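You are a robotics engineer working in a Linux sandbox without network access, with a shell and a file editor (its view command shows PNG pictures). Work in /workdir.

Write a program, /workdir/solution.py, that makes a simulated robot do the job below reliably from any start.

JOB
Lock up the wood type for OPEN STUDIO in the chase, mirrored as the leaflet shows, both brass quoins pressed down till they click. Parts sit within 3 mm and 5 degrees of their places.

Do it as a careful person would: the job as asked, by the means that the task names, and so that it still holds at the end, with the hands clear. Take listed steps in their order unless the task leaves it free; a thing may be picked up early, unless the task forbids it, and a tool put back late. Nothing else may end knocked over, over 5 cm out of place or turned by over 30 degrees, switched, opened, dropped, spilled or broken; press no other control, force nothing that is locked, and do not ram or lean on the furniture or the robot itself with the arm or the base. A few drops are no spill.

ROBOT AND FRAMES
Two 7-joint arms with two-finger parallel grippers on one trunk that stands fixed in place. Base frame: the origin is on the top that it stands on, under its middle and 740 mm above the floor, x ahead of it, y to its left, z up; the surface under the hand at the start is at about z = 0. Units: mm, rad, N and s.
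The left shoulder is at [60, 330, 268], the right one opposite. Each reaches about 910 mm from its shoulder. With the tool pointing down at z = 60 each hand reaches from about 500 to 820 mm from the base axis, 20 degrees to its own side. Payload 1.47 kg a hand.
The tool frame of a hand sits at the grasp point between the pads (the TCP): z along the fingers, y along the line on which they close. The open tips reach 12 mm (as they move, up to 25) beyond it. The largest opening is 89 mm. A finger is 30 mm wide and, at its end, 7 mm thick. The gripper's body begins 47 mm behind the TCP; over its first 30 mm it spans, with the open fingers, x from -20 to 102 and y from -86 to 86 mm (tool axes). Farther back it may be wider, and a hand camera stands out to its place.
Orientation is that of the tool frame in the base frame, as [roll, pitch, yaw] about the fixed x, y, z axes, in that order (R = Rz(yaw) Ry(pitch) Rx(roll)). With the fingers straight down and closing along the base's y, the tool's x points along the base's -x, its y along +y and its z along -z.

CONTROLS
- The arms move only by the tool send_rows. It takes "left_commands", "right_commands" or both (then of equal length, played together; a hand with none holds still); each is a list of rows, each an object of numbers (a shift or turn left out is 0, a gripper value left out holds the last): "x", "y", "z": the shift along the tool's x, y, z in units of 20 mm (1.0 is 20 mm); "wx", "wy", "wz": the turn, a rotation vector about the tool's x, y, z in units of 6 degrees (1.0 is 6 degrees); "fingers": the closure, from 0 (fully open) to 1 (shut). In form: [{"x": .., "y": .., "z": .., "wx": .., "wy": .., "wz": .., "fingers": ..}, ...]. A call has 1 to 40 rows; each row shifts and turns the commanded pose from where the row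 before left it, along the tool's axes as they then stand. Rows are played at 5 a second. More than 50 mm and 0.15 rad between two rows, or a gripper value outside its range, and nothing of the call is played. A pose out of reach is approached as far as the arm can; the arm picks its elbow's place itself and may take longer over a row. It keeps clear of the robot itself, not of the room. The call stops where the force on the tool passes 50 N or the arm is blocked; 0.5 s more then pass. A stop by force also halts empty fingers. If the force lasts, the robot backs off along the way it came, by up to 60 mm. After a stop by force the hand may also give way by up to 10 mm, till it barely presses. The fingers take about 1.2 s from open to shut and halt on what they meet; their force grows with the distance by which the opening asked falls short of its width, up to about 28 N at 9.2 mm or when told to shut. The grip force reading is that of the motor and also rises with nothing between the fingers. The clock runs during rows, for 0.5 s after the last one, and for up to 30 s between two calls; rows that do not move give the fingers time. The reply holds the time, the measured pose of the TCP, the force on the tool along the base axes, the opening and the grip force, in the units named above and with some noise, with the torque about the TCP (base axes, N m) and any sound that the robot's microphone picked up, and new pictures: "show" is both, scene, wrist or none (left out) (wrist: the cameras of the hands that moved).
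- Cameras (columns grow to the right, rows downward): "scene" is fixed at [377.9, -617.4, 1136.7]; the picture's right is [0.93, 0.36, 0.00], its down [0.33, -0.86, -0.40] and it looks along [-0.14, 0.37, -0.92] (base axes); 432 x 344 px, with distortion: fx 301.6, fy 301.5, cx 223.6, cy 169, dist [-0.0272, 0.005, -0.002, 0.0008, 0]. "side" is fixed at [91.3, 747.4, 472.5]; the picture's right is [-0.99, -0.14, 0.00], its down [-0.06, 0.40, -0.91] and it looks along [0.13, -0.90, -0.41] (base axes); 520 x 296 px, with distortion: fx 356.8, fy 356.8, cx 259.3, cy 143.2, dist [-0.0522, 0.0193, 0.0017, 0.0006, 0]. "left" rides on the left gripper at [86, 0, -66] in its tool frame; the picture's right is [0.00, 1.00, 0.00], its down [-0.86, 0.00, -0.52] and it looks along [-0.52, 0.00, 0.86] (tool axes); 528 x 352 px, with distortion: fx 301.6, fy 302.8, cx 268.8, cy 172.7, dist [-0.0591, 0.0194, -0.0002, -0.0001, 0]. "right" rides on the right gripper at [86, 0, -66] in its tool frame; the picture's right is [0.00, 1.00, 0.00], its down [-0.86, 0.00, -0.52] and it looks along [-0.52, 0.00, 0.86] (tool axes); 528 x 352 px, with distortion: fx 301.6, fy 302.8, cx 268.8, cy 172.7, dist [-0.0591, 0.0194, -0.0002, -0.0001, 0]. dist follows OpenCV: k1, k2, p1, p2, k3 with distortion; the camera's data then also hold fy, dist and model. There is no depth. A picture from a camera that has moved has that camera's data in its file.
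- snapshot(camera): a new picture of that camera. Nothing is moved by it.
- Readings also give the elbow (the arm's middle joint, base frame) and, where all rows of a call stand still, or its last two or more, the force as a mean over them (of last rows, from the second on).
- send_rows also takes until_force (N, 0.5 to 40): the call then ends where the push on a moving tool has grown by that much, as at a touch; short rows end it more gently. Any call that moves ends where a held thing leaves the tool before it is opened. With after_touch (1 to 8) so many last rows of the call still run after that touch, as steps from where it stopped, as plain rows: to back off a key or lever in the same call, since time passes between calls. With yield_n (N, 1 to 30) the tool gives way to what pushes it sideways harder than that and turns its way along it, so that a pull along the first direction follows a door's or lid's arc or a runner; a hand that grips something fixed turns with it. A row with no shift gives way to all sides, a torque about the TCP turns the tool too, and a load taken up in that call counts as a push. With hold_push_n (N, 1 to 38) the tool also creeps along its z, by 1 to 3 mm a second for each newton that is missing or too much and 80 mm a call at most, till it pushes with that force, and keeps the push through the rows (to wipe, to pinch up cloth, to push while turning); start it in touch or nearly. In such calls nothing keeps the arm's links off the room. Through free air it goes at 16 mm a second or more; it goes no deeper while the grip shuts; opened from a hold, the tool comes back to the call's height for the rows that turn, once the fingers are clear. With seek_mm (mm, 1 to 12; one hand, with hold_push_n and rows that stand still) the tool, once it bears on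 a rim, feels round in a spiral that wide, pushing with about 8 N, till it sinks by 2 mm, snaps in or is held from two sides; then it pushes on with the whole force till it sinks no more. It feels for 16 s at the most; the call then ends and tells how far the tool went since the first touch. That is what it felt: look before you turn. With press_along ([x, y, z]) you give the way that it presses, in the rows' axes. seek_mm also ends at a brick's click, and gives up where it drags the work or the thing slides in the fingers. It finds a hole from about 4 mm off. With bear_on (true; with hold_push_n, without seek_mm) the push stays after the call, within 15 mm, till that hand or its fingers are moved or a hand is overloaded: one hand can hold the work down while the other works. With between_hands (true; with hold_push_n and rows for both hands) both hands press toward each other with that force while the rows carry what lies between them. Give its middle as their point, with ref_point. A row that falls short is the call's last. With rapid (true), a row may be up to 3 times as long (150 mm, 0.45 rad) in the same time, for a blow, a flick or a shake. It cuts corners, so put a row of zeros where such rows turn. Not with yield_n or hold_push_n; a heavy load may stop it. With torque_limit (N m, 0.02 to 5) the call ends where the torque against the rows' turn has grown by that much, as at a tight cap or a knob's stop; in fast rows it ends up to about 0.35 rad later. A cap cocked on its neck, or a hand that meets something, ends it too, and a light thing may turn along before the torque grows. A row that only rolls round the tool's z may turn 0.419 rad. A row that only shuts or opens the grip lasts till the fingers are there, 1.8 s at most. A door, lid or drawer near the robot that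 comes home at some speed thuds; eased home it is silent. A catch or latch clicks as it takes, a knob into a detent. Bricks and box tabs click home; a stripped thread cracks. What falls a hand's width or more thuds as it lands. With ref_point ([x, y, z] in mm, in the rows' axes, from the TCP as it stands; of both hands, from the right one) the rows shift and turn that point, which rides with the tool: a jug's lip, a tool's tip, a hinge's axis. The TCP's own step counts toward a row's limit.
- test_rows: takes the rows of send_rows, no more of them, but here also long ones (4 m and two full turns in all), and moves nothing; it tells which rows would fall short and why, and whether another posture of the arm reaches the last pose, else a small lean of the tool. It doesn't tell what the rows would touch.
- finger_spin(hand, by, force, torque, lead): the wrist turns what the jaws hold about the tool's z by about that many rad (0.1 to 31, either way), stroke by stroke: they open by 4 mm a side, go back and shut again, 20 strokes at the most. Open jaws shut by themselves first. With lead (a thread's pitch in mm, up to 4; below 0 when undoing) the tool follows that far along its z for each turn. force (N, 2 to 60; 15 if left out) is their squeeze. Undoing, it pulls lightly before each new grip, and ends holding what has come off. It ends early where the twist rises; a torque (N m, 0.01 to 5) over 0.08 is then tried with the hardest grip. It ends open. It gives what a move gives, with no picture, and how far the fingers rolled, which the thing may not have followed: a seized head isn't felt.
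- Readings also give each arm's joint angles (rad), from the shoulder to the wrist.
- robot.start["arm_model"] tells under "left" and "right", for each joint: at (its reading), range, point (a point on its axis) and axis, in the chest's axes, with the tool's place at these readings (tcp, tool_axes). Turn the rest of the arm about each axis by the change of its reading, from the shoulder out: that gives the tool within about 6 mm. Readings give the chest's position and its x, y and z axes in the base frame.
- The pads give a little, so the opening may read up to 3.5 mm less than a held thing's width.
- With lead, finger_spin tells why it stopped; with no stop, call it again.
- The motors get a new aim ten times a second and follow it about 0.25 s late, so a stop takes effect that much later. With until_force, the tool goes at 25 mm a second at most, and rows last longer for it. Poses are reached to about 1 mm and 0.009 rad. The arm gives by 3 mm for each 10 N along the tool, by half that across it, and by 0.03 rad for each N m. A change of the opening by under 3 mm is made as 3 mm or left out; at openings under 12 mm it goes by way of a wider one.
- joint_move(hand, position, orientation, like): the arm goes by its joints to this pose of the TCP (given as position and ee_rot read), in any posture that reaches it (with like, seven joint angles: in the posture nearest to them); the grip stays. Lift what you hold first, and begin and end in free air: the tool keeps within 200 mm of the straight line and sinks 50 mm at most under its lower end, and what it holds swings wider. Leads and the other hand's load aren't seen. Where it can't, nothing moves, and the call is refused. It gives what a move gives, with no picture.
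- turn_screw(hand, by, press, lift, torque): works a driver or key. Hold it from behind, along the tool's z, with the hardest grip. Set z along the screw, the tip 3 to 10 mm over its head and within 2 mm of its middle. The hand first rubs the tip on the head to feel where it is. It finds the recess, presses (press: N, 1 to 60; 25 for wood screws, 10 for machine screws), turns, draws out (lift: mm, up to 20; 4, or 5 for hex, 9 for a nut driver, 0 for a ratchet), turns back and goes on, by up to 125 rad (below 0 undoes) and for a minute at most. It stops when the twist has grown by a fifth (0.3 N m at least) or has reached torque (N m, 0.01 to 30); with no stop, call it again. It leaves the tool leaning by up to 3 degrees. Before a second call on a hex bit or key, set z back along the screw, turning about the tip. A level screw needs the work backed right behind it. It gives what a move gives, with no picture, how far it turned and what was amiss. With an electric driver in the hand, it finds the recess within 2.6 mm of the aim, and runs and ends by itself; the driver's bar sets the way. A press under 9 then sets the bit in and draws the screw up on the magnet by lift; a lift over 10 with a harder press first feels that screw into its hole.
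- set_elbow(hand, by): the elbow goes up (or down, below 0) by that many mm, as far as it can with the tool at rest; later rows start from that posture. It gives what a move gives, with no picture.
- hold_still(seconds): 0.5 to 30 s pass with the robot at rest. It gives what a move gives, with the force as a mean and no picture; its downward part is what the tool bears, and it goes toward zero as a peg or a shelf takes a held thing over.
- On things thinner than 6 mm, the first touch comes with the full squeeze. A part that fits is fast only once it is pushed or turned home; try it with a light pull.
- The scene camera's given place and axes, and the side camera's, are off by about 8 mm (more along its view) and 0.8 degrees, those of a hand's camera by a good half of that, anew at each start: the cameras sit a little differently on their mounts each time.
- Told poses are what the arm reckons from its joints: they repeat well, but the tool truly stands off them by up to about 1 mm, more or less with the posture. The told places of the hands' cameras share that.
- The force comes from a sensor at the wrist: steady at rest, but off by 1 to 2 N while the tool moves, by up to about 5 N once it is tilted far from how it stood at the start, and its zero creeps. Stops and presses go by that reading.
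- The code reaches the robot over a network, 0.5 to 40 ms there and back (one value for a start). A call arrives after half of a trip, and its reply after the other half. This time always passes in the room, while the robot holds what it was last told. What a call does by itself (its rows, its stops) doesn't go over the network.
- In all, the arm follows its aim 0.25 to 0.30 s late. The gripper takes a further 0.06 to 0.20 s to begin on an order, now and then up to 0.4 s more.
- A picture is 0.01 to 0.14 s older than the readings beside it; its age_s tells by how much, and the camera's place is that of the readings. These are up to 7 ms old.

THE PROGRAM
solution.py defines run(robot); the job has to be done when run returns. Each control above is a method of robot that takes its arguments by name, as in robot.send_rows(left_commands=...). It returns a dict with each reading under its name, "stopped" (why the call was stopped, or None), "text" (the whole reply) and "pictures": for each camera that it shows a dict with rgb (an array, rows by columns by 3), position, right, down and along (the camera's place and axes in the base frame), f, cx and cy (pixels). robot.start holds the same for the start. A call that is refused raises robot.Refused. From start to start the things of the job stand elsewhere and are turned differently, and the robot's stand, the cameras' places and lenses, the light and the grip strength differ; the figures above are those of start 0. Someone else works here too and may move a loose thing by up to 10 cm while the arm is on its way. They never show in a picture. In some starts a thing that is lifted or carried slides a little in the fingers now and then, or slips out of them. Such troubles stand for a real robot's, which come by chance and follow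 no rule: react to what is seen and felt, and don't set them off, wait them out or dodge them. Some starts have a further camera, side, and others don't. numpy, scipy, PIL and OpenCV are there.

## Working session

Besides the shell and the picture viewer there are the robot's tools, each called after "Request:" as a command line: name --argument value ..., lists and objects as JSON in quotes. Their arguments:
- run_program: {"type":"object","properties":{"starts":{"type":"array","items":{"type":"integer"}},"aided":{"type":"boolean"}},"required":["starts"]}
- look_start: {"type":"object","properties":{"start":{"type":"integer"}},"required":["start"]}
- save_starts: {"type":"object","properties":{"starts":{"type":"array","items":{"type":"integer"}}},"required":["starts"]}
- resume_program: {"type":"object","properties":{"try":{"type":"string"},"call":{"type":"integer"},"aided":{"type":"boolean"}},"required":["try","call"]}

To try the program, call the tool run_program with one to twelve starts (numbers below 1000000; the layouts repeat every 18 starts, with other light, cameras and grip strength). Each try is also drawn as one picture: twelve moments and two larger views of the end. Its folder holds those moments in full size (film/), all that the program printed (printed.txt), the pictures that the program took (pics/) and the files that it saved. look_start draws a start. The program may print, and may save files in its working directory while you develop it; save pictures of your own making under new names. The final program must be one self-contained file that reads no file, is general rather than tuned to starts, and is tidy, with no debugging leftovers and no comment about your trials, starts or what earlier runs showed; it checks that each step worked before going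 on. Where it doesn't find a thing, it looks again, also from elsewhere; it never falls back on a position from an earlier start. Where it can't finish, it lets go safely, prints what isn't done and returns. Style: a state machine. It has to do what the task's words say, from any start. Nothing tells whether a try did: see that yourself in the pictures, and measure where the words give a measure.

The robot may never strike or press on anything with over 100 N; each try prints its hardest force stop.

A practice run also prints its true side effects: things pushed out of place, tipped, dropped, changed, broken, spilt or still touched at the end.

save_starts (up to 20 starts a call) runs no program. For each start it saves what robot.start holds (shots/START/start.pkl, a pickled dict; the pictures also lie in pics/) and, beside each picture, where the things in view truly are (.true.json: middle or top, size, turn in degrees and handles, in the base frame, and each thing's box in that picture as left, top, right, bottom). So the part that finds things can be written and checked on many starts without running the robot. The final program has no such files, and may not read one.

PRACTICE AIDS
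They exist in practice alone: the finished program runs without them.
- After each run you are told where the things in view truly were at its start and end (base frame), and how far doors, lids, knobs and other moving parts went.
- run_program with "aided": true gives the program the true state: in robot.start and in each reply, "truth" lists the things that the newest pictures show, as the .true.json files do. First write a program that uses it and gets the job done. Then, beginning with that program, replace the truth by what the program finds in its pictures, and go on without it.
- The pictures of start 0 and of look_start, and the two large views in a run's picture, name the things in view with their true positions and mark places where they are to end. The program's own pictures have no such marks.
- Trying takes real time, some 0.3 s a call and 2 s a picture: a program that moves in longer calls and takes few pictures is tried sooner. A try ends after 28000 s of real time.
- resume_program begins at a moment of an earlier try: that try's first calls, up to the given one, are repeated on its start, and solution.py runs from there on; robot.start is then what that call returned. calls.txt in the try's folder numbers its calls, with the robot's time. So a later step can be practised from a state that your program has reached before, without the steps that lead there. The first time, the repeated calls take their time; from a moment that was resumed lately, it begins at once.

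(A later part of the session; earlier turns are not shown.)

```bash
cd /workdir && cat src/g_plans.py
```

```text
# ------------------------------------------------------------------------------------ planning

TRAVEL_FLOOR = 46.0     # nothing on the table or in the chase is higher
LOOK_HEIGHT = 100.0
RELEASE = 6.0           # the jaws let go by opening this much wider than the part
UPPER_ARM_ROOM = 100.0  # round the other arm's shoulder
RAKE_GAP = 2.5          # a finger that is to push a part comes down this far behind it
HANDOVER_OFFSET = 44.0


@dataclass
class Grasp:
    """The tool's pose in the frame of a part, and what the part is taken for."""
    hand: Hand
    pose: np.ndarray
    width: float
    rest: np.ndarray = None     # the way it is to be set aside on the table
    to_hand_over: bool = False
    opening: float = OPEN


def cheapest(costs, options, judge, patience=60):
    """The option for which its cost plus what `judge` adds is least; `judge` gives None for one that won't do."""
    best, least = None, np.inf
    for index in np.argsort(costs)[:patience]:
        if costs[index] >= least:
            break
        extra = judge(options[index])
        if extra is not None and costs[index] + extra < least:
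            best, least = options[index], costs[index] + extra
    return best


def strain(margin):
    """The cost of working near the limits of an arm."""
    return np.where(margin < -4, np.inf, 0.4 * np.maximum(14 - margin, 0) + 3 * np.maximum(1 - margin, 0))


def tool_at(tips, closing, along, width):
    """The tool's pose with its fingertips at a point, shut on something that wide."""
    return frame(np.array([np.cross(closing, along), closing, along]).T, tips - tip_reach(width - 2) * along)


def grasps_for_slot(slot):
    """Tool poses, in the part's frame, with which it can go into its slot."""
    kind, toward, along = slot.kind, slot.toward @ slot.pose[:3, :3], slot.along @ slot.pose[:3, :3]
    width, height = abs(toward @ kind.size), kind.size[2]
    if kind.glyph:
        depth, offsets = height - 8, [kind.size[0] / 2 - FINGER_HALF_WIDTH - min(4.5, kind.size[0] / 4)]
    elif slot.is_quoin:
        depth, offsets = 8, [0]
    else:
        depth, offsets = (11 if kind is REGLET else 7), [12, -12, 0, 30, -30]
    return [(tool_at((height / 2 - depth) * Z + offset * along, side * toward, -Z, width), width, abs(offset) / 30)
            for offset in offsets for side in (1, -1)]


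def grasps_for_table(kind, lie, rest):
    """Tool poses, in the part's frame, that take it from one way of lying and can leave it in another."""
    up, new_up, found = lie[2, :3], rest[2, :3], []
    for axis, width in zip(np.eye(3), kind.size):
        on_face = bool(kind.glyph and axis[2])
        if width > 70 or abs(axis @ up) + abs(axis @ new_up) > 0.5 or (on_face and up @ new_up < 0.5):
            continue
        for closing in axis, -axis:
            aside = np.cross(closing, -up)
            height, span = abs(up @ kind.size), abs(aside @ kind.size)
            if up @ new_up > 0.5:
                shares = (0, 0.16, -0.16, 0.3, -0.3, 0.41, -0.41) if span > 70 else (0, 0.25, -0.25)
                leans, depths = np.radians((0, 12, -12, 24, -22, 36, 48)), {15: 0, 7: 4, 4.5: 14}
                for lean, share, (depth, risk) in itertools.product(leans, shares, depths.items()):
                    tips = max(height - depth, 3 + FINGER_HALF_WIDTH * abs(np.sin(lean))) - height / 2
                    along = np.sin(lean) * aside - np.cos(lean) * up
                    pose = tool_at(tips * up + share * span * aside, closing, along, width)
                    found.append((pose, width, 8 * abs(lean) + 10 * abs(share) + risk + 10 * on_face))
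            elif aside @ new_up > 0.5:
                for lean in np.radians((30, 25, 20)):
                    tips = (2 + FINGER_HALF_WIDTH * np.sin(lean) - height / 2) * up
                    tips = tips + (2 + FINGER_HALF_WIDTH * np.cos(lean) - span / 2) * new_up
                    pose = tool_at(tips, closing, -np.cos(lean) * up - np.sin(lean) * new_up, width)
                    found.append((pose, width, 3 - 4 * lean))
    return found


def handover_grasp(up, end):
    """The tool's pose in the reglet's frame, coming down on one of its ends with the camera outward."""
    closing = np.cross(-up, end * Y)
    width, height = abs(closing @ REGLET.size), abs(up @ REGLET.size)
    return tool_at(HANDOVER_OFFSET * end * Y + max(3 - height / 2, -2) * up, closing, -up, width), width


def over(point, height, yaw, lean=0.0):
    """The tool's pose from which its camera has the point in the clear part of its picture."""
    return shift(*point) @ pointing(yaw, lean) @ shift(0.4 * (height + 66) - 86, 0, -height)


class Planner:
    """Chooses poses and ways that the arms can take without touching anything."""

    def __init__(self, bench, hands):
        self.bench, self.hands = bench, hands
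        self.barred = []    # (hand, pose) that turned out not to work

    def other(self, hand):
        return self.hands[hand is self.hands[0]]

    def body_of(self, hand, pose, opening):
        arm = solve_arm(hand.shoulder, pose)[1][0]
        return [box.placed(pose) for box in finger_boxes(opening) + palm_boxes(opening)] + \
               [Box(shift(*point), np.full(3, 0.8 * ARM_RADIUS)) for point in arm]

    def room(self, hand, poses, opening, without=None, fine=True, extra=()):
        """The least gap between the hand or its arm and anything else, over the poses."""
        poses = np.reshape(poses, (-1, 4, 4))
        things = self.bench.obstacles(without) + list(extra) + [Column(self.other(hand).shoulder, UPPER_ARM_ROOM, 650)]
        gap = clearance(apply(poses, hand_points(round(opening), fine)), things)
        foreign = [thing for thing in things if np.linalg.norm((thing.pose[:3, 3] - hand.shoulder)[:2]) > 1]
        return min(gap, clearance(solve_arm(hand.shoulder, poses)[1], foreign, 25 + ARM_RADIUS) - ARM_RADIUS)

    def allowed(self, hand, pose):
        return not any(hand is who and distance(pose, there) < 12 and angle_between(pose, there) < 8
                       for who, there in self.barred)

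    def effort(self, hand, poses):
        """About the seconds that it takes the hand to get to each pose, and the strain of standing there."""
        poses = np.reshape(poses, (-1, 4, 4))
        joints, _, margin = solve_arm(hand.shoulder, poses)
        way = np.linalg.norm(poses[:, :3, 3] - hand.pose[:3, 3], axis=1)
        winding = np.abs(joints[:, 6] - hand.joints[6])
        other = self.other(hand)
        crowding = 4 * (1 - ramp(np.linalg.norm((poses[:, :3, 3] - other.shoulder)[:, :2], axis=1), 170, 270))
        for who, there in self.barred:
            crowding += 3 * (who is hand) * (np.linalg.norm(poses[:, :3, 3] - there[:3, 3], axis=1) < 70)
        return np.maximum(way / 200, winding / 45) + strain(margin) + crowding + 2 * (not other.parked)

    def route(self, hand, goal):
        """A path through free air to the goal, or None."""
        start, other = hand.target, self.other(hand)
        floor = Box.between((-900, -1500, 0), (1500, 1500, TRAVEL_FLOOR))
        extra = self.body_of(other, other.pose, other.width) + [floor]
        cargo = np.zeros((1, 3)) if hand.load is None else hand.load.box.surface(15)

        def room(poses):
            poses = np.array(poses)
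            return min(self.room(hand, poses, OPEN if hand.load is None else hand.width, None, False, extra),
                       clearance(apply(poses, cargo), self.bench.obstacles() + extra))

        least_room = min(14, room([start]), room([goal])) - 3
        least_margin = min(4, *hand.margin([start, goal])) - 4
        a, b = start[:3, 3] - hand.shoulder, goal[:3, 3] - hand.shoulder
        share = np.array([0.12, 0.3, 0.5, 0.7, 0.88])
        bulge, straight = np.sin(np.pi * share) ** 0.5, a + share[:, None] * (b - a)
        bearings = heading(a) + share * (heading(b) - heading(a))
        radii = np.interp(share, (0, 1), (np.hypot(*a[:2]), np.hypot(*b[:2])))
        ways = [straight] + [np.array([direction(angle) for angle in bearings]) * (radii + wider * bulge)[:, None] +
                             straight * Z for wider in (0, 60, -80, 140, -170, -260)]
        ways = [way + higher * bulge[:, None] * Z for way in ways for higher in (0, 30, 80, 160, 270)]
        ways.sort(key=lambda way: np.linalg.norm(np.diff([a, *way, b], axis=0), axis=1).sum() + way[:, 2].max())
        best, least = None, 6.0
        for way in ways:
            path = hand.sweep(start, way + hand.shoulder, goal, hand.joints[6])
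            lack = max(least_margin - hand.margin(path).min(), 0)
            if lack < least:
                gap = room(path)
                lack += max(least_room - gap, 0) if gap > min(3, least_room) else np.inf
            if lack < least:
                best, least = path, lack
            if least == 0:
                break
        return best

    def viewpoint(self, point, heights, hands=None, unlike=()):
        """A hand and a pose from which to look at a point, in another direction than the poses given."""
        options = [(hand, over(point, height, yaw, lean), rank + abs(lean) / 8) for hand in hands or self.hands
                   for rank, height in enumerate(heights) for yaw in range(0, 360, 20) for lean in (0, 18, -15)]
        costs = np.concatenate([self.effort(hand, [pose for who, pose, _ in options if who is hand])
                                for hand in hands or self.hands]) + [cost for _, _, cost in options]
        costs += [sum(max(0, 100 - angle_between(pose, known)) / 3 for known in unlike) for _, pose, _ in options]
        best = cheapest(costs, options, lambda option: self.free_air(*option[:2]))
        return best and best[:2]

    def free_air(self, hand, pose):
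        return 0 if self.allowed(hand, pose) and self.room(hand, pose, OPEN, fine=False) > 15 else None

    def survey_view(self):
        """The hand and the pose that show the most of the table not yet seen, and the cells that it should show."""
        bench = self.bench
        off = np.linalg.norm(bench.cells - apply(bench.chase, CHASE_MIDDLE), axis=1)
        free = np.min([thing.gap(bench.cells) for thing in bench.tall_things() + bench.ironwork()], 0) > 15
        worth = bench.curiosity * ~bench.seen * free * bench.nearby(bench.cells) * (1.1 - ramp(off, 400, 650))
        poses = np.array([over(cell, 250, yaw) for cell in bench.cells[::7] for yaw in range(0, 360, 45)])
        poses = poses[poses[:, 0, 3] > 40]
        local = apply(np.array([inverse(pose @ CAMERA) for pose in poses]), bench.cells)
        across, down = local[..., 0] / np.maximum(local[..., 2], 1), local[..., 1] / np.maximum(local[..., 2], 1)
        shown = (np.abs(across) < 0.68) & (down > -0.44) & (down < 0.14) & (np.linalg.norm(local, axis=2) < 470)
        gain = shown @ worth
        options = [(hand, pose, cells) for hand in self.hands for pose, cells in zip(poses, shown)]
        costs = np.concatenate([(self.effort(hand, poses) + 10) / np.maximum(gain, 1e-9) for hand in self.hands])
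        return cheapest(np.where(costs < 60, costs, np.inf), options, lambda option: self.free_air(*option[:2]), 200)

    def judge_grasp(self, grasp, part):
        """Sets how wide the jaws open, and gives the cost of the little room that there is, or None."""
        tool = part.pose @ grasp.pose
        hover = moved(tool, LOOK_HEIGHT * Z)
        if not self.allowed(grasp.hand, tool) or grasp.hand.margin(hover)[0] < -4 \
                or self.room(grasp.hand, hover, OPEN, part, False) < 5:
            return None
        above, best = [moved(tool, height * part.up) for height in (3, 8, 25, 55)], None
        if min(self.room(grasp.hand, tool, grasp.width + extra, part) for extra in (-2, 4)) < 1.0:
            return None
        for extra in (16, 11, 7):
            room = self.room(grasp.hand, above, grasp.width + extra, part)
            cost = (16 - extra) / 4 + 2 * max(0, 4 - room)
            if room > 1.5 and (best is None or cost < best):
                best, grasp.opening = cost, grasp.width + extra
        return best

    def useful_grasps(self, slot, part):
        """The grasps, with their costs, that take a part straight to its slot or else turn it toward upright."""
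        kind, lie = part.kind, levelled(part.pose)
        if kind.upright(part.pose):
            place = self.bench.place_of(slot)
            return [(Grasp(hand, same @ pose, width), cost + float(strain(hand.margin(place @ pose))[0]) +
                     abs(np.diff(hand.wind([part.pose @ same @ pose, place @ pose]))[0]) / 45)
                    for same in kind.alike if (part.pose @ same)[2, 2] > 0.8
                    for pose, width, cost in grasps_for_slot(slot) for hand in self.hands]
        if kind is REGLET:
            return [(Grasp(hand, *handover_grasp(lie[2, :3], end), to_hand_over=True), 0)
                    for end in (1, -1) for hand in self.hands]
        rests = [lie @ turn(axis, angle) for axis in (Y, X) for angle in (90, -90)]
        rests = [rest for rest in rests if kind.upright(rest)] or rests[:2]
        return [(Grasp(hand, pose, width, rest), cost) for rest in rests
                for pose, width, cost in grasps_for_table(kind, lie, rest) for hand in self.hands]

    def best_grasp(self, options, part, judge):
        costs = np.array([cost + np.linalg.norm(part.middle - grasp.hand.shoulder) / 100 for grasp, cost in options])
        for hand in self.hands:
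            own = [index for index, (grasp, _) in enumerate(options) if grasp.hand is hand]
            if own:
                costs[own] += self.effort(hand, [part.pose @ options[index][0].pose for index in own])
        return cheapest(costs, [grasp for grasp, _ in options], judge, 1000)

    def grasp(self, slot, part, only_aside=False):
        """How to take a part on its way to the slot, or else in order to move it to a better spot."""
        lie = levelled(part.pose)

        def judge(grasp):
            cost = self.judge_grasp(grasp, part)
            if cost is None or grasp.rest is None:
                return cost
            held = Part(part.kind, inverse(grasp.pose))
            spot = self.spot(grasp.hand, held, [grasp.rest], part.pose @ grasp.pose, slot, part)
            return None if spot is None else cost

        direct = None if only_aside else self.best_grasp(self.useful_grasps(slot, part), part, judge)
        detours = [(Grasp(hand, pose, width, lie), cost)
                   for pose, width, cost in grasps_for_table(part.kind, lie, lie) for hand in self.hands]
        return direct or self.best_grasp(detours, part, judge)

    def hindrance(self, part):
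        """The nearest loose part that crowds this one and can be moved away, with its slot and its grasp, or None."""
        rim = part.box.surface(5)
        gaps = {other: other.box.gap(rim).min() for other in self.bench.loose if other is not part}
        for other in sorted((other for other in gaps if gaps[other] < 30), key=gaps.get):
            slot = next(slot for slot in self.bench.slots if slot.kind is other.kind)
            grasp = self.grasp(slot, other, only_aside=True)
            if grasp:
                return other, slot, grasp
        return None

    def spot(self, hand, load, rests, start, slot=None, without=None):
        """The pose on a free patch of table at which to leave a held part, fit for its next step toward the slot."""
        spots = self.bench.free_spots(load.kind, without)
        radius = np.linalg.norm((spots - hand.shoulder)[:, :2], axis=1)
        way = np.linalg.norm(spots - start[:3, 3], axis=1) / 100 + \
            np.linalg.norm(spots - apply(self.bench.chase, CHASE_MIDDLE), axis=1) / 200 + \
            6 * (1 - ramp(np.linalg.norm(spots, axis=1), 180, 300)) + 3 * (1 - ramp(radius, 250, 330))
        way[(radius < 250) | (radius > 620)] = np.inf
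        nearest = [index for index in np.argsort(way)[:80] if np.isfinite(way[index])]
        if not nearest:
            return None
        lies = [shift(z=load.kind.extent(rest)[2] / 2) @ turn(Z, yaw) @ rest
                for rest in rests for yaw in range(0, 360, 20)]
        options = np.array([moved(lie, spots[index]) for index in nearest for lie in lies])
        tools = options @ inverse(load.pose)
        joints, _, margin = solve_arm(hand.shoulder, tools)
        margin = np.minimum(margin, hand.margin(shift(z=70) @ tools))
        costs = np.repeat(way[nearest], len(lies)) + 1.5 * strain(margin) + \
            np.abs(joints[:, 6] - hand.wind(start)[0]) / 60 + np.abs(joints[:, 4]) / 30
        width = load.kind.extent(load.pose)[1]

        def judge(pose):
            tool, part = pose @ inverse(load.pose), Part(load.kind, pose)
            if not self.allowed(hand, tool) or self.room(hand, tool, width + 14, without) < 0.3:
                return None
            room = clearance(apply(tool, hand_points(round(width + 14), True)), self.bench.obstacles(without)[1:])
            if room < 8 or slot and not self.best_grasp(self.useful_grasps(slot, part), part,
                                                        lambda grasp: self.judge_grasp(grasp, part)):
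                return None
            return (25 - room) / 20

        return cheapest(costs, options, judge, 150)

    def set_down(self, hand, slot):
        """The pose at which to let the held part go: as near its slot as the fingers allow."""
        load, bench = hand.load, self.bench
        opening, shape = load.kind.extent(load.pose)[1] + RELEASE, load.box.surface(4)
        if slot.kind.stuff == 'dark':
            gaps, lifts, asides = (2.5, 3.5), np.arange(9, 20), (3.5, 2.5)
        else:
            gaps, lifts, asides = np.arange(12, 24), (0.8, 2.5, 4.5), (4, 2.5, 6, 8) if slot.kind.glyph else (6, 8)
        options = [(same, gap, lift, aside) for same in load.kind.alike
                   for gap, lift, aside in itertools.product(gaps, lifts, asides)
                   if (same @ inverse(load.pose))[2, 2] < -0.9]

        def pose_of(option):
            same, gap, lift, aside = option
            return moved(bench.place_of(slot) @ same, bench.outward(lift * Z - gap * slot.toward - aside * slot.along))

        def judge(option):
            tool = pose_of(option) @ inverse(load.pose)
            beside = clearance(apply(moved(tool, 3 * Z), shape), bench.obstacles())
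            if beside < 1.2 or not self.allowed(hand, tool):
                return None
            room = self.room(hand, [tool, moved(tool, 5 * Z), moved(tool, 10 * Z)], opening)
            return None if room < 0.3 else 3 * max(0, 1.8 - room) + 3 * max(0, 1.8 - beside)

        tools = [pose_of(option) @ inverse(load.pose) for option in options]
        if not tools:
            return None
        costs = [0.1 * gap + 0.5 * lift + 0.3 * abs(aside - asides[0]) for _, gap, lift, aside in options]
        best = cheapest(self.effort(hand, tools) + costs, options, judge, 200)
        return best and pose_of(best)

    def rake(self, part, way, travel):
        """A hand, its opening and its pose behind a part, from which it pushes the part that way.

        It pushes with one open finger, rolled so that the other is raised clear, or else with the back
        of its shut fingers.
        """
        corners, across = part.box.corners() - part.middle, np.cross(way, Z)
        half, back = (corners @ across).max(), (corners @ way).min()
        bottom, top = part.body.bounds()[0][2], part.body.bounds()[1][2]
        limit = half + FINGER_HALF_WIDTH - min(2 * half - 2, 22) if half < 30 else 0
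        steady = max(5, -0.8 * back)    # pushed higher than this, it may tip if it has room to
        risk = 60 if travel > -0.8 * back else 2
        options, costs = [], []
        for hand, side, (opening, roll), offset, height in itertools.product(
                self.hands, (1, -1), ((0.0, 0), (OPEN, 19), (OPEN, 12)),
                set(np.linspace(-1.5, 1.5, 9) * limit),
                np.arange(bottom + 3.5, top - 3.4)):
            ahead, down = apply(turn(across, roll), [way, -Z])
            tip = part.middle * (1, 1, 0) + (back - RAKE_GAP) * way + offset * across + height * Z
            middle = tip + (opening / 2 if roll else -opening / 2 - PLATE) * ahead
            options.append((hand, opening, tool_at(middle, side * ahead, down, opening + 2)))
            costs.append((height - bottom) / 12 + risk * (height - bottom > steady) + max(0, 5 - (top - height)) +
                         abs(offset) / 10 + 3 * (roll == 0))
        costs = np.array(costs) + np.concatenate([self.effort(hand, [pose for who, _, pose in options if who is hand])
                                                  for hand in self.hands])

        def judge(option):
            hand, opening, tool = option
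            if not self.allowed(hand, tool) or self.room(hand, moved(tool, (RAKE_GAP - 0.8) * way), opening) < 0.3:
                return None
            poses = [moved(tool, step) for step in (10 * Z, 4 * Z, 0 * Z, travel / 2 * way, (travel + 1) * way)]
            room = self.room(hand, poses, opening, part)
            return None if room < 0.3 else 4 * max(0, 2 - room)

        return cheapest(costs, options, judge, 1500)

    def meeting(self, giver):
        """The reglet's pose in the air at which the other hand can take it by its narrow way, and that hand's grasp."""
        taker, load = self.other(giver), giver.load
        tool_in_part = inverse(load.pose)
        end, up = np.sign(tool_in_part[1, 3]), -np.sign(tool_in_part[0, 2]) * X
        places = list(itertools.product(range(230, 520, 45), range(-270, 271, 45), (85, 110)))
        poses, grasps = [], []
        for new_up in Z, -Z:
            grasp = Grasp(taker, *handover_grasp(new_up, -end))
            high = unit(up + new_up)
            lie = frame(np.array([np.cross(Y, high), Y, high]))
            for place, yaw in itertools.product(places, range(0, 360, 20)):
                poses.append(shift(*place) @ turn(Z, yaw) @ lie)
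                grasps.append(grasp)
        poses = np.array(poses)
        gives, takes = poses @ tool_in_part, poses @ np.array([grasp.pose for grasp in grasps])
        middles = poses[:, :3, 3] * (1, 1, 0)
        beneath = np.min([thing.gap(middles + 10 * Z) for thing in self.bench.obstacles()[1:]], 0)
        costs = self.effort(giver, gives) + strain(giver.margin(gives)) + 2 * strain(taker.margin(takes)) + \
            poses[:, 2, 3] / 40 + 4 * (1 - ramp(beneath, 0, 80)) + \
            5 * (1 - ramp(STONE.placed(self.bench.chase).gap(middles + 10 * Z), -40, 70))
        costs[giver.side * gives[:, 1, 2] > -0.4] = np.inf

        def judge(index):
            give, take, width = gives[index], takes[index], grasps[index].width
            ready = take @ shift(z=-60)
            if not self.allowed(giver, give) or taker.margin(ready)[0] < 0:
                return None
            room = min(self.room(giver, give, 50, fine=False),
                       self.room(taker, [take, ready], width + 30, None, False, self.body_of(giver, give, 50)))
            return None if room < 8 else (25 - room) / 5

        index = cheapest(costs, range(len(costs)), judge, 300)
        return None if index is None else (poses[index], grasps[index])
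```

```bash
cd /workdir && cat src/h_job.py
```

```text
# ------------------------------------------------------------------------------------ the job

class State(Enum):
    LOCATE, CALIBRATE, CHOOSE, SEARCH, RUMMAGE, APPROACH, PICK, SET_ASIDE, HAND_OVER, SET_IN, PUSH_HOME, \
        INSERT, PRESS, INSPECT, RECOVER, GIVE_UP, FINISH, DONE = range(18)


SNUG = 1.3          # a wider gap is closed by another push
PRESS_FORCE = 36.0  # N
TRIES_PER_PART, PUSHES_PER_PART, PRESSES, SEARCH_LOOKS, MOST_TROUBLES = 14, 7, 3, 60, 60


class Job:
    """The state machine: each state is the method of its name and returns the next state."""

    def __init__(self, robot):
        self.robot = robot
        self.hands = [Hand(robot, 'left'), Hand(robot, 'right')]
        self.bench = Bench(self.hands)
        self.planner = Planner(self.bench, self.hands)
        self.hand = self.hands[0]       # the one at work
        self.slot = self.part = self.grasp = None
        self.calibrated = self.inspected = False
        self.looks = self.bumps = self.troubles = 0
        self.visited = []
        # A fit or a plan with nothing to go on fails with a ValueError or in OpenCV.
        self.setbacks = (Trouble, robot.Refused, ValueError, cv2.error)

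    def run(self):
        state = State.LOCATE
        while state is not State.DONE:
            try:
                state = getattr(self, state.name.lower())()
            except self.setbacks as trouble:
                print(f'{state.name}: {trouble}')
                self.troubles += 1
                if state in (State.GIVE_UP, State.FINISH):
                    state = State(state.value + 1)
                else:
                    state = State.RECOVER if self.troubles < MOST_TROUBLES else State.GIVE_UP

    # -------------------------------------------------------------------------------- moving about

    def rise(self, hand):
        """Lifts the hand and its load straight up out of whatever it is among."""
        points = hand_points(round(hand.width), False)
        if hand.load:
            points = np.r_[points, hand.load.box.corners()]
        lack = TRAVEL_FLOOR + 12 - apply(hand.target, points)[:, 2].min()
        if lack > 3:
            first = moved(hand.target, min(lack, 8) * Z)
            if not hand.follow(line(hand.target, first, 4) + line(first, moved(hand.target, lack * Z), 15)):
                raise Trouble(f'the {hand.name} hand could not rise: {hand.reply["stopped"]}')

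    def travel(self, hand, goal, then=None, opening=OPEN, **options):
        """Takes the hand through free air to the goal, if it can go on from there to the pose `then`."""
        self.rise(hand)
        hand.lift_elbow()
        path = self.planner.route(hand, goal)
        if path is None or not hand.would_reach(path + ([] if then is None else line(goal, then, ROW_SHIFT))):
            self.planner.barred.append((hand, goal if then is None else then))
            raise Trouble(f'the {hand.name} hand finds no way to {np.round(goal[:3, 3])}')
        rest = max('show' in options, int(abs(opening - hand.width) / 14) - len(path) if hand.load is None else 0)
        if not hand.follow(path + [goal] * rest, None if hand.load else opening, **options):
            raise Trouble(f'the {hand.name} hand stopped on its way: {hand.reply["stopped"] or "out of reach"}')

    def park(self, hand):
        if not hand.parked:
            bearing = 68 * hand.side
            spot = hand.shoulder * (1, 1, 0) + 400 * direction(bearing) + 200 * Z
            wind = np.clip(hand.joints[6], -120, 120)
            self.travel(hand, shift(*spot) @ pointing(bearing + 180 - wind))
            hand.straighten()
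            hand.parked = True

    def use(self, hand):
        """Makes this hand the one at work, with the other out of its way."""
        self.park(self.planner.other(hand))
        self.hand = hand
        return hand

    def look(self, hand, pose, focus=None):
        self.travel(self.use(hand), pose, show='wrist')
        return self.see(hand, focus)

    def look_at(self, point, focus=None):
        plan = self.planner.viewpoint(point, (140, 200), unlike=[self.hand.pose] * bool(focus))
        if plan:
            self.look(*plan, focus)

    def see(self, hand, focus=None):
        """Takes a picture and learns from it what it can."""
        view = hand.picture()
        if self.calibrated:
            if hand.load:
                self.measure_load(hand, view)
                view.screens.append(Box(hand.pose @ hand.load.pose, hand.load.box.half + 1))
            self.bench.align(hand, view)
            self.bench.observe(view, focus)
        return view

    def measure_load(self, hand, view):
        """Finds how the held part sits between the fingers."""
        fit = match_held(view, hand.pose, hand.load, [part.body for part in self.bench.parts()])
        hand.load = fit if fit.score > 0.8 * UNLIKE else Part(fit.kind, hand.load.pose)

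    def examine(self, slot):
        """Looks at a slot's part from above and tells whether it could be made out."""
        plan = self.planner.viewpoint(slot.part.middle, (120, 160), unlike=[self.hand.pose])
        return plan is not None and self.bench.check_forme(self.look(*plan), slot)

    def holds(self, hand):
        return hand.load is not None and abs(hand.width + 1.5 - hand.load.kind.extent(hand.load.pose)[1]) < 5

    def let_go(self, hand, wider):
        """Opens the jaws and returns the part where it was left."""
        load, hand.load = hand.load, None
        hand.grip(min(OPEN, load.kind.extent(load.pose)[1] + wider))
        return Part(load.kind, hand.pose @ load.pose, SURE, 1.0)

    def missed(self, tool, how):
        """The trouble of a failed grasp. The part is to be made out anew, and the same grasp not tried for ever."""
        self.part.grain = 2.0
        if self.slot.tries > 2:
            self.planner.barred.append((self.hand, tool))
        if self.part.perched:
            self.bench.drop(self.part)
        return Trouble(f'{how} the {self.part.kind.name}')

    def thwarted(self, how):
        """The trouble of a failed push. The part is looked at again, from all sides if that has not helped."""
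        slot = self.slot
        if slot.pushes > 2 and slot.tries < TRIES_PER_PART / 2 and not self.bench.in_place(slot):
            slot.tries += 2
            self.bench.drop(slot.part)
        else:
            self.examine(slot)
        return Trouble(f'{how} the {slot.kind.name}')

    # -------------------------------------------------------------------------------- states

    def locate(self):
        """Finds the chase and the leaflet, from other places if the first pictures don't show them."""
        bench, pictures = self.bench, self.robot.start['pictures']
        views = [hand.view_of(pictures[hand.name]) for hand in self.hands]
        fixed = [View(picture) for name, picture in pictures.items() if name in ('scene', 'side')]
        elsewhere = [(hand, shift(x, hand.side * y, 340) @ pointing(-hand.side * yaw))
                     for x, y, yaw in ((360, 150, -15), (380, 420, 45), (300, 0, 0)) for hand in self.hands]
        while True:
            bench.chase = find_chase(views + fixed)
            bench.leaflet = None if bench.chase is None else find_leaflet(views, bench.chase)
            if bench.leaflet is not None:
                return State.CALIBRATE
            if not elsewhere:
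                return State.GIVE_UP
            for hand in self.hands:
                hand.move(moved(hand.target, max(0, 340 - hand.target[2, 3]) * Z))
            views.append(self.look(*elsewhere.pop(0)))
            fixed = [View(self.robot.snapshot(camera='scene')['pictures']['scene'])]

    def calibrate(self):
        """Learns where each hand's camera truly sits by looking at the chase from several sides."""
        bench, views = self.bench, []
        middle = apply(bench.chase, CHASE_MIDDLE)
        far, near = sorted(self.hands, key=lambda hand: -np.linalg.norm(hand.shoulder - middle))
        self.park(near)
        for hand in far, near:
            self.use(hand).straighten()
            shots, result = [], None
            while result is None:
                plan = self.planner.viewpoint(middle, (170, 140), [hand], [tool for _, tool in shots])
                if plan is None or len(shots) > 7:
                    raise Trouble(f'the {hand.name} camera does not make out the chase')
                shots.append((self.look(*plan), hand.told))
                result = calibrate(shots, bench.chase) if len(shots) > 3 else None
            hand.mount, chase = result
            if hand is far:
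                bench.chase = chase
            hand.offset = apply(bench.chase, CHASE_MIDDLE) - apply(chase, CHASE_MIDDLE)
            for view, tool in shots:
                view.pose = moved(tool, hand.offset) @ hand.mount
                views.append(view)
        pictures = self.robot.start['pictures']
        views_at_start = [Hand(self.robot, hand.name).view_of(pictures[hand.name]) for hand in self.hands]
        for hand, view in zip(self.hands, views_at_start):
            view.pose = view.pose @ inverse(CAMERA) @ hand.mount
        bench.leaflet = fit_pose(views + views_at_start, SHEET_EDGES, bench.leaflet, FLAT, (8, 5, 3, 2))[0]
        for view in views_at_start + views:
            bench.observe(view)
        self.calibrated = True
        return State.CHOOSE

    def choose(self):
        """Takes up the first step of the leaflet that is not yet done."""
        bench = self.bench
        if bench.mishaps:
            return State.RUMMAGE
        for slot in bench.slots:
            self.slot = slot
            found = [part for part in bench.loose if part.kind is slot.kind]
            for part in found:
                if slot.part is None and bench.within_a_push(slot, part):
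                    bench.fill(slot, part)
            if slot.part is None:
                if slot.is_quoin and not self.inspected:
                    return State.INSPECT
                if not found:
                    return State.SEARCH
                self.part = min(found, key=lambda part: (not bench.on_stone(part.middle),
                                                         distance(part.pose, self.hand.pose)))
                slot.tries, self.looks, self.visited = slot.tries + 1, 0, []
                return State.APPROACH if slot.tries <= TRIES_PER_PART else State.GIVE_UP
            if slot.is_quoin and not slot.locked and slot.pushes < PRESSES:
                return State.PRESS
            if not slot.is_quoin and self.way_home(slot) is not None:
                return State.PUSH_HOME
        return State.FINISH if self.inspected else State.INSPECT

    def search(self):
        """Takes one more look for a part: at others that may be it, at what was not made out, at unseen table."""
        bench, kind = self.bench, self.slot.kind
        self.looks += 1
        if self.looks > SEARCH_LOOKS:
            return State.GIVE_UP

        def nearest_new(points):
            points = [point for point in points if all(np.linalg.norm(point - old) > 30 for old in self.visited)]
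            return min(points, key=lambda point: np.linalg.norm(point - self.hand.pose[:3, 3]), default=None)

        alike = [part for part in bench.loose if part.kind.stuff == kind.stuff]
        survey = self.planner.survey_view()
        point = nearest_new([part.middle for part in bench.loose if bench.surplus(part.kind) > 0])
        if point is None and (self.looks % 3 == 0 or not survey):
            point = nearest_new(bench.leads + [part.middle for part in alike if not part.whole])
        if point is None and not survey:
            point = nearest_new([part.middle for part in bench.loose])
        if point is not None:
            self.visited.append(point)
            focus = next((part for part in bench.loose if part.box.gap(point) < 0), None)
            if focus is None and kind in bench.fallen:
                bench.mishaps.append((kind, point))
            else:
                self.look_at(point, focus)
        elif survey:
            hand, pose, cells = survey
            bench.curiosity[cells] *= 0.2
            self.look(hand, pose)
        else:
            bench.seen[:], bench.curiosity[:], self.visited = False, 1, []
            bench.fallen.add(kind)
        return State.CHOOSE

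    def rummage(self):
        """Looks from up to three sides at a place where a part may have fallen."""
        bench, views, poses = self.bench, [], []
        kind, point = bench.mishaps.pop()

        def unsure():
            return bench.surplus(kind) < 0 or bench.in_chase(kind)

        while unsure() and len(views) < 3:
            plan = self.planner.viewpoint(point, (140, 200), unlike=poses)
            if plan is None:
                break
            views.append(self.look(*plan))
            poses.append(self.hand.pose)
            bench.check_forme(views[-1], next((slot for slot in bench.slots[::-1] if slot.part), None))
            if bench.surplus(kind) >= 0 and bench.in_chase(kind):
                point = bench.in_chase(kind)[-1].middle
        if unsure() and len(views) > 1:
            bench.rummage(views, kind, point)
        return State.CHOOSE

    def approach(self):
        """Hovers over the part, or over one that is in its way, and looks whether it still lies as last seen."""
        self.grasp = self.planner.grasp(self.slot, self.part)
        if self.grasp is None:
            hindrance = self.slot.tries > 1 and self.planner.hindrance(self.part)
            if not hindrance:
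                if self.part.perched:
                    self.bench.drop(self.part)
                else:
                    self.look_at(self.part.middle, self.part)
                raise Trouble(f'no way to take the {self.slot.kind.name}')
            self.part, self.slot, self.grasp = hindrance
        part, grasp = self.part, self.grasp
        before, tool = part.pose, part.pose @ grasp.pose
        hand = self.use(grasp.hand)
        self.travel(hand, moved(tool, LOOK_HEIGHT * Z), tool, show='wrist')
        self.see(hand, focus=part)
        if part not in self.bench.loose or part.kind is not self.slot.kind:
            return State.CHOOSE
        part.pose = part.kind.nearest_alike(part.pose, before)
        if distance(part.pose, before) > 10 or angle_between(part.pose, before) > 10 \
                or self.planner.judge_grasp(grasp, part) is None:
            if self.slot.tries > 4:
                self.planner.barred.append((hand, tool))
            return State.CHOOSE
        return State.PICK

    def pick(self):
        hand, part, grasp = self.hand, self.part, self.grasp
        tool = part.pose @ grasp.pose
        above = moved(tool, max(25.0, part.kind.extent(levelled(part.pose))[2]) * part.up)
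        if not hand.follow(line(hand.target, above, 20) + [above] * 2, grasp.opening) \
                or hand.feel(tool, -part.up, 6) > 2:
            raise self.missed(tool, 'the fingers met something above')
        hand.grip(0)
        hand.load = Part(part.kind, inverse(grasp.pose))
        if not self.holds(hand):
            hand.load = None
            hand.grip(grasp.opening)
            raise self.missed(tool, 'the jaws did not close on')
        self.bench.loose.remove(part)
        self.bumps = 0
        self.rise(hand)
        if grasp.to_hand_over:
            return State.HAND_OVER
        if grasp.rest is not None:
            return State.SET_ASIDE
        return State.INSERT if self.slot.is_quoin else State.SET_IN

    def set_aside(self):
        """Leaves the held part on a free patch of table, turned over if the grasp was chosen for that."""
        hand, planner = self.hand, self.planner
        kind, present = hand.load.kind, levelled(hand.pose @ hand.load.pose)
        wanted = [] if self.grasp.rest is None else [[self.grasp.rest]]
        for slot, rests in itertools.product((self.slot, None), wanted + [[present], kind.rests]):
            goal = planner.spot(hand, hand.load, rests, hand.pose, slot)
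            if goal is not None:
                break
        else:
            raise Trouble(f'no room to put the {kind.name} down')
        tool = goal @ inverse(hand.load.pose)
        self.travel(hand, moved(tool, (TRAVEL_FLOOR + 14) * Z), tool, show='wrist')
        self.see(hand)
        tool = goal @ inverse(hand.load.pose)
        if planner.room(hand, tool, hand.width) < -1.5 or \
                clearance(kind.box.placed(goal).surface(6), self.bench.obstacles()[1:]) < 8:
            raise Trouble(f'the {kind.name} cannot go down there')
        hand.move(moved(tool, 26 * Z), 15)
        if hand.feel(tool, -Z, 3.5, beyond=1.5, slow=4) > 4 and self.bumps < 2 or not self.holds(hand):
            self.bumps += 1
            self.planner.barred.append((hand, tool))
            raise Trouble(f'the {kind.name} met something on its way down')
        part = self.let_go(hand, 14)
        part.pose = shift(*part.middle[:2], goal[2, 3]) @ frame(goal[:3, :3])
        self.bench.loose.append(part)
        self.bench.fallen.add(kind)
        self.rise(hand)
        return State.CHOOSE

    def hand_over(self):
        """Stands the reglet on edge by passing it to the other hand, each hand leaning half of the way."""
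        giver, planner = self.hand, self.planner
        taker = planner.other(giver)
        plan = planner.meeting(giver)
        if plan is None:
            raise Trouble('the hands find no place to meet')
        pose, grasp = plan
        give = pose @ inverse(giver.load.pose)
        self.travel(giver, give, show='wrist')
        self.see(giver)
        pose = giver.pose @ giver.load.pose
        try:
            self.travel(taker, pose @ grasp.pose @ shift(z=-60), pose @ grasp.pose, show='wrist')
        except Trouble:
            planner.barred.append((giver, give))
            raise
        fit = match([taker.picture()], REGLET, pose, np.array([3, 3, 3, 0.02, 0.02, 0.02]), (6, 4, 3, 2, 1.5, 1),
                    planner.body_of(giver, giver.pose, giver.width + 2))
        giver.read(taker.reply)
        if fit.score < UNLIKE or not self.holds(giver):
            raise Trouble('the reglet is not where the other hand should hold it')
        tool = fit.pose @ grasp.pose
        taker.move(tool @ shift(z=-25), 8, opening=grasp.width + 24)
        if taker.feel(tool, tool[:3, 2], 6) > 2.5:
            raise Trouble('the hands touched as they met')
        taker.grip(0)
        taker.load = Part(REGLET, inverse(grasp.pose))
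        if not self.holds(taker):
            taker.load = None
            taker.grip(grasp.width + 24)
            raise Trouble('the reglet was not taken over')
        self.let_go(giver, 24)
        self.hand, self.grasp = taker, grasp
        giver.move(giver.target @ shift(z=-70), 20)
        self.use(taker)
        return State.SET_IN

    def set_in(self):
        """Lets the held part go near its slot, slid up against its neighbour."""
        hand, slot, bench = self.hand, self.slot, self.bench
        goal = self.planner.set_down(hand, slot)
        if goal is not None:
            tool = goal @ inverse(hand.load.pose)
            self.travel(hand, moved(tool, (bench.place_of(slot)[2, 3] + 38 - goal[2, 3]) * Z), tool, show='wrist')
            bench.check_forme(self.see(hand))
            goal = self.planner.set_down(hand, slot)
        if goal is None or slot.tries > TRIES_PER_PART or (hand.load.score < UNLIKE and slot.tries < 3):
            raise Trouble(f'the {slot.kind.name} cannot go in as it is held')
        tool = goal @ inverse(hand.load.pose)
        if distance(tool, hand.pose) > 55:
            slot.tries += 1
            return State.SET_IN
        hand.move(moved(tool, (bench.place_of(slot)[2, 3] + 27 - goal[2, 3]) * Z), 10)
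        if hand.feel(tool, -Z, 5, slow=3, step=1) > 2.5 or not self.holds(hand):
            raise Trouble(f'the {slot.kind.name} met something on its way down')
        along, lowered, snug = bench.outward(slot.along), hand.target, False
        if slot.kind.stuff == 'wood':
            way = (bench.place_of(slot) - goal)[:3, 3] @ along
            hand.feel(moved(lowered, way * along), along, 2.5, beyond=4, slow=way + 4)
            snug = bool(hand.reply['stopped'])
            if not snug:
                # Its far end may have passed over the chase's wall.
                hand.move(lowered, 2)
        part = self.let_go(hand, RELEASE)
        part.pose = shift(*part.middle[:2], bench.place_of(slot)[2, 3]) @ frame(goal[:3, :3])
        bench.fill(slot, part)
        if snug:
            slot.owed = (slot.toward,)
            hand.follow([moved(hand.target, -2.5 * along)] * 2)
        return State.PUSH_HOME

    def way_home(self, slot):
        """The direction (chase axes) in which the slot's part has yet to be pushed, or None."""
        offset, angle = self.bench.error(slot)
        ways = [way for way in (slot.toward, slot.along) if -offset @ way > SNUG + 0.2 * slot.pushes]
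        ways = [*slot.owed, *ways] + ([slot.toward] if angle > 2.5 else [])
        return ways[0] if ways and slot.pushes < PUSHES_PER_PART else None

    def push_home(self):
        """Pushes the part with one fingertip till it bears on its neighbour, and looks how it stands."""
        slot, bench = self.slot, self.bench
        inward = self.way_home(slot)
        way, travel = bench.outward(inward), max(0.0, -bench.error(slot)[0] @ inward)
        slot.pushes, self.inspected = slot.pushes + 1, False
        pushed = slot.part
        for later in bench.slots[bench.slots.index(slot) + 1:]:
            behind = pushed.middle - way * (abs(way @ pushed.kind.extent(pushed.pose)) / 2 + 6)
            if later.part and later.part.box.gap(behind) < 1:
                pushed = later.part
        plan = self.planner.rake(pushed, way, travel)
        if plan is None:
            slot.owed = slot.owed[1:]
            raise self.thwarted('no room for a finger behind')
        hand, opening, tool = plan
        top = TRAVEL_FLOOR + 12 - apply(tool, hand_points(round(opening), False))[:, 2].min()
        self.travel(self.use(hand), moved(tool, top * Z), tool, opening)
        hand.move(moved(tool, (top - 11) * Z), 6)
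        if hand.feel(tool, -Z, 5) > 2:
            pushed.pose = moved(pushed.pose, -2 * way)
            raise self.thwarted('the finger met something behind')
        stroke = RAKE_GAP + travel
        short = hand.feel(moved(tool, stroke * way), way, 4, beyond=4.5, slow=9, step=0.6)
        felt_home = -4 < short < 1.5 and not slot.kind.glyph
        pushed.pose = moved(pushed.pose, np.clip(travel - short, 0, travel) * way)
        if felt_home or slot.kind.glyph or slot.pushes > 3:
            slot.owed = slot.owed[1:]
        clear = moved(hand.target, Z - min(6, stroke - short) * way)
        lifted = moved(clear, 25 * Z)
        end = moved(lifted, 75 * Z + (slot.part.middle - lifted[:3, 3]) * (1, 1, 0))
        hand.follow(line(hand.target, clear, 2.5) + [clear] + line(clear, lifted, 13))
        self.rise(hand)
        hand.follow(line(hand.target, end, 25) + [end] * 3, OPEN, show='wrist')
        if not (bench.check_forme(self.see(hand), slot) or felt_home or self.examine(slot) or self.examine(slot)):
            bench.drop(slot.part)
            raise Trouble(f'the {slot.kind.name} does not stand where it was pushed')
        return State.CHOOSE

    def insert(self):
        """Lowers the quoin between its lugs, trying a little to either side where it catches."""
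        hand, slot, bench = self.hand, self.slot, self.bench
        place = slot.kind.nearest_alike(bench.place_of(slot), self.grasp_goal())
        tool = place @ inverse(hand.load.pose)
        self.travel(hand, moved(tool, 38 * Z), moved(tool, 5 * Z), show='wrist')
        self.see(hand)
        tool = place @ inverse(hand.load.pose)
        tips = apply(tool, hand_points(round(hand.width), True))[:, 2].min() - STONE_HEIGHT
        lift = max(1.0, LONG_BAR.size[2] + 1.5 - tips)
        if lift > 10 or tool[2, 2] > -0.97 or hand.load.score < UNLIKE and slot.tries < 4:
            raise Trouble(f'the {slot.kind.name} cannot go in as it is held')
        for along, toward in itertools.product((0, 1, -1, 2, -2), (0, -1.3)):
            there = moved(tool, bench.outward(along * slot.along + toward * slot.toward))
            hand.move(moved(there, 21 * Z), 8)
            depth = lift + hand.feel(moved(there, lift * Z), -Z, 4, slow=21, step=0.8)
            if not self.holds(hand):
                raise Trouble(f'the {slot.kind.name} left the fingers')
            if depth < WALL_HEIGHT - 3:
                bench.fill(slot, self.let_go(hand, RELEASE))
                self.rise(hand)
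                return State.PRESS
            hand.move(moved(hand.target, (21 - depth) * Z), 5)
        bar = bench.slots[bench.slots.index(slot) - 2]
        bar.owed, bar.pushes = (bar.toward,), 0
        raise Trouble(f'the {slot.kind.name} does not go between its lugs')

    def grasp_goal(self):
        """Of the two ways round that the held part fits its slot, the easier one for the arm."""
        hand, place = self.hand, self.bench.place_of(self.slot)
        options = [place @ same for same in self.slot.kind.alike]
        return options[int(np.argmin(self.planner.effort(hand, [pose @ inverse(hand.load.pose) for pose in options])))]

    def press(self):
        """Presses the quoin down with the shut fingertips till it clicks."""
        hand, slot, bench = self.hand, self.slot, self.bench
        place, toward = bench.place_of(slot), bench.outward(slot.toward)
        tools = [tool_at(place[:3, 3] + slot.kind.size[2] / 2 * Z, side * toward, -Z, 2) for side in (1, -1)]
        tool = tools[int(np.argmin(self.planner.effort(hand, tools)))]
        slot.pushes, self.inspected = slot.pushes + 1, False
        if distance(hand.target, tool) > 45:
            self.travel(hand, moved(tool, 25 * Z), tool)
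        hand.grip(0)
        hand.move(moved(tool, 16 * Z), 6)
        hand.follow(line(hand.target, moved(tool, -17 * Z), 0.9), until_force=PRESS_FORCE)
        proud, slot.locked = (hand.pose - tool)[2, 3], 'snap' in hand.reply.get('heard', '')
        hand.move(moved(tool, 30 * Z), 10)
        slot.locked |= 'snap' in hand.reply.get('heard', '')
        slot.part.pose = moved(slot.kind.nearest_alike(place, slot.part.pose), (not slot.locked) * proud * Z)
        if proud > 3 and not slot.locked and slot.pushes > 1:
            bench.loose.append(slot.part)
            slot.part = None
            raise Trouble(f'the {slot.kind.name} does not go down')
        return State.CHOOSE

    def inspect(self):
        """Looks the whole forme over."""
        plan = self.planner.viewpoint(apply(self.bench.chase, CHASE_MIDDLE), (150, 190))
        self.inspected = True
        if plan:
            self.bench.check_forme(self.look(*plan))
        return State.CHOOSE

    def recover(self):
        """Gets the hands clear after a mishap and takes note of a part that has left them."""
        for hand in self.hands:
            hand.follow([hand.target])
            if hand.load and not self.holds(hand):
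                self.bench.drop(Part(hand.load.kind, hand.pose @ hand.load.pose))
                hand.load = None
                hand.follow([moved(hand.target, 30 * Z)])
        holder = next((hand for hand in self.hands if hand.load), None)
        for hand in self.hands:
            if holder and hand is not holder and not hand.parked:
                hand.move(hand.target @ shift(z=-50), 20)
            self.rise(hand)
        if not self.calibrated:
            return State.LOCATE if self.bench.leaflet is None else State.CALIBRATE
        if holder:
            self.use(holder)
            self.grasp.rest = None
            return State.SET_ASIDE
        return State.CHOOSE

    def give_up(self):
        """Puts down whatever is held: on a free patch of table, or else straight below."""
        for hand in self.hands:
            try:
                if hand.load:
                    self.hand = hand
                    self.set_aside()
            except self.setbacks:
                if hand.load:
                    hand.feel(moved(hand.target, -hand.target[2, 3] * Z), -Z, 4)
                    self.let_go(hand, 14)
                self.rise(hand)
        return State.FINISH

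    def finish(self):
        for slot in self.bench.slots:
            if slot.part is None:
                print(f'not done: the {slot.kind.name} is not in the chase')
                continue
            if not self.bench.in_place(slot):
                offset, angle = self.bench.error(slot)
                print(f'not done: the {slot.kind.name} is {np.linalg.norm(offset):.1f} mm and {angle:.0f} degrees off')
            if slot.is_quoin and not slot.locked:
                print(f'not done: the {slot.kind.name} has not clicked')
        self.park(self.hand)
        return State.DONE


def run(robot):
    Job(robot).run()
```

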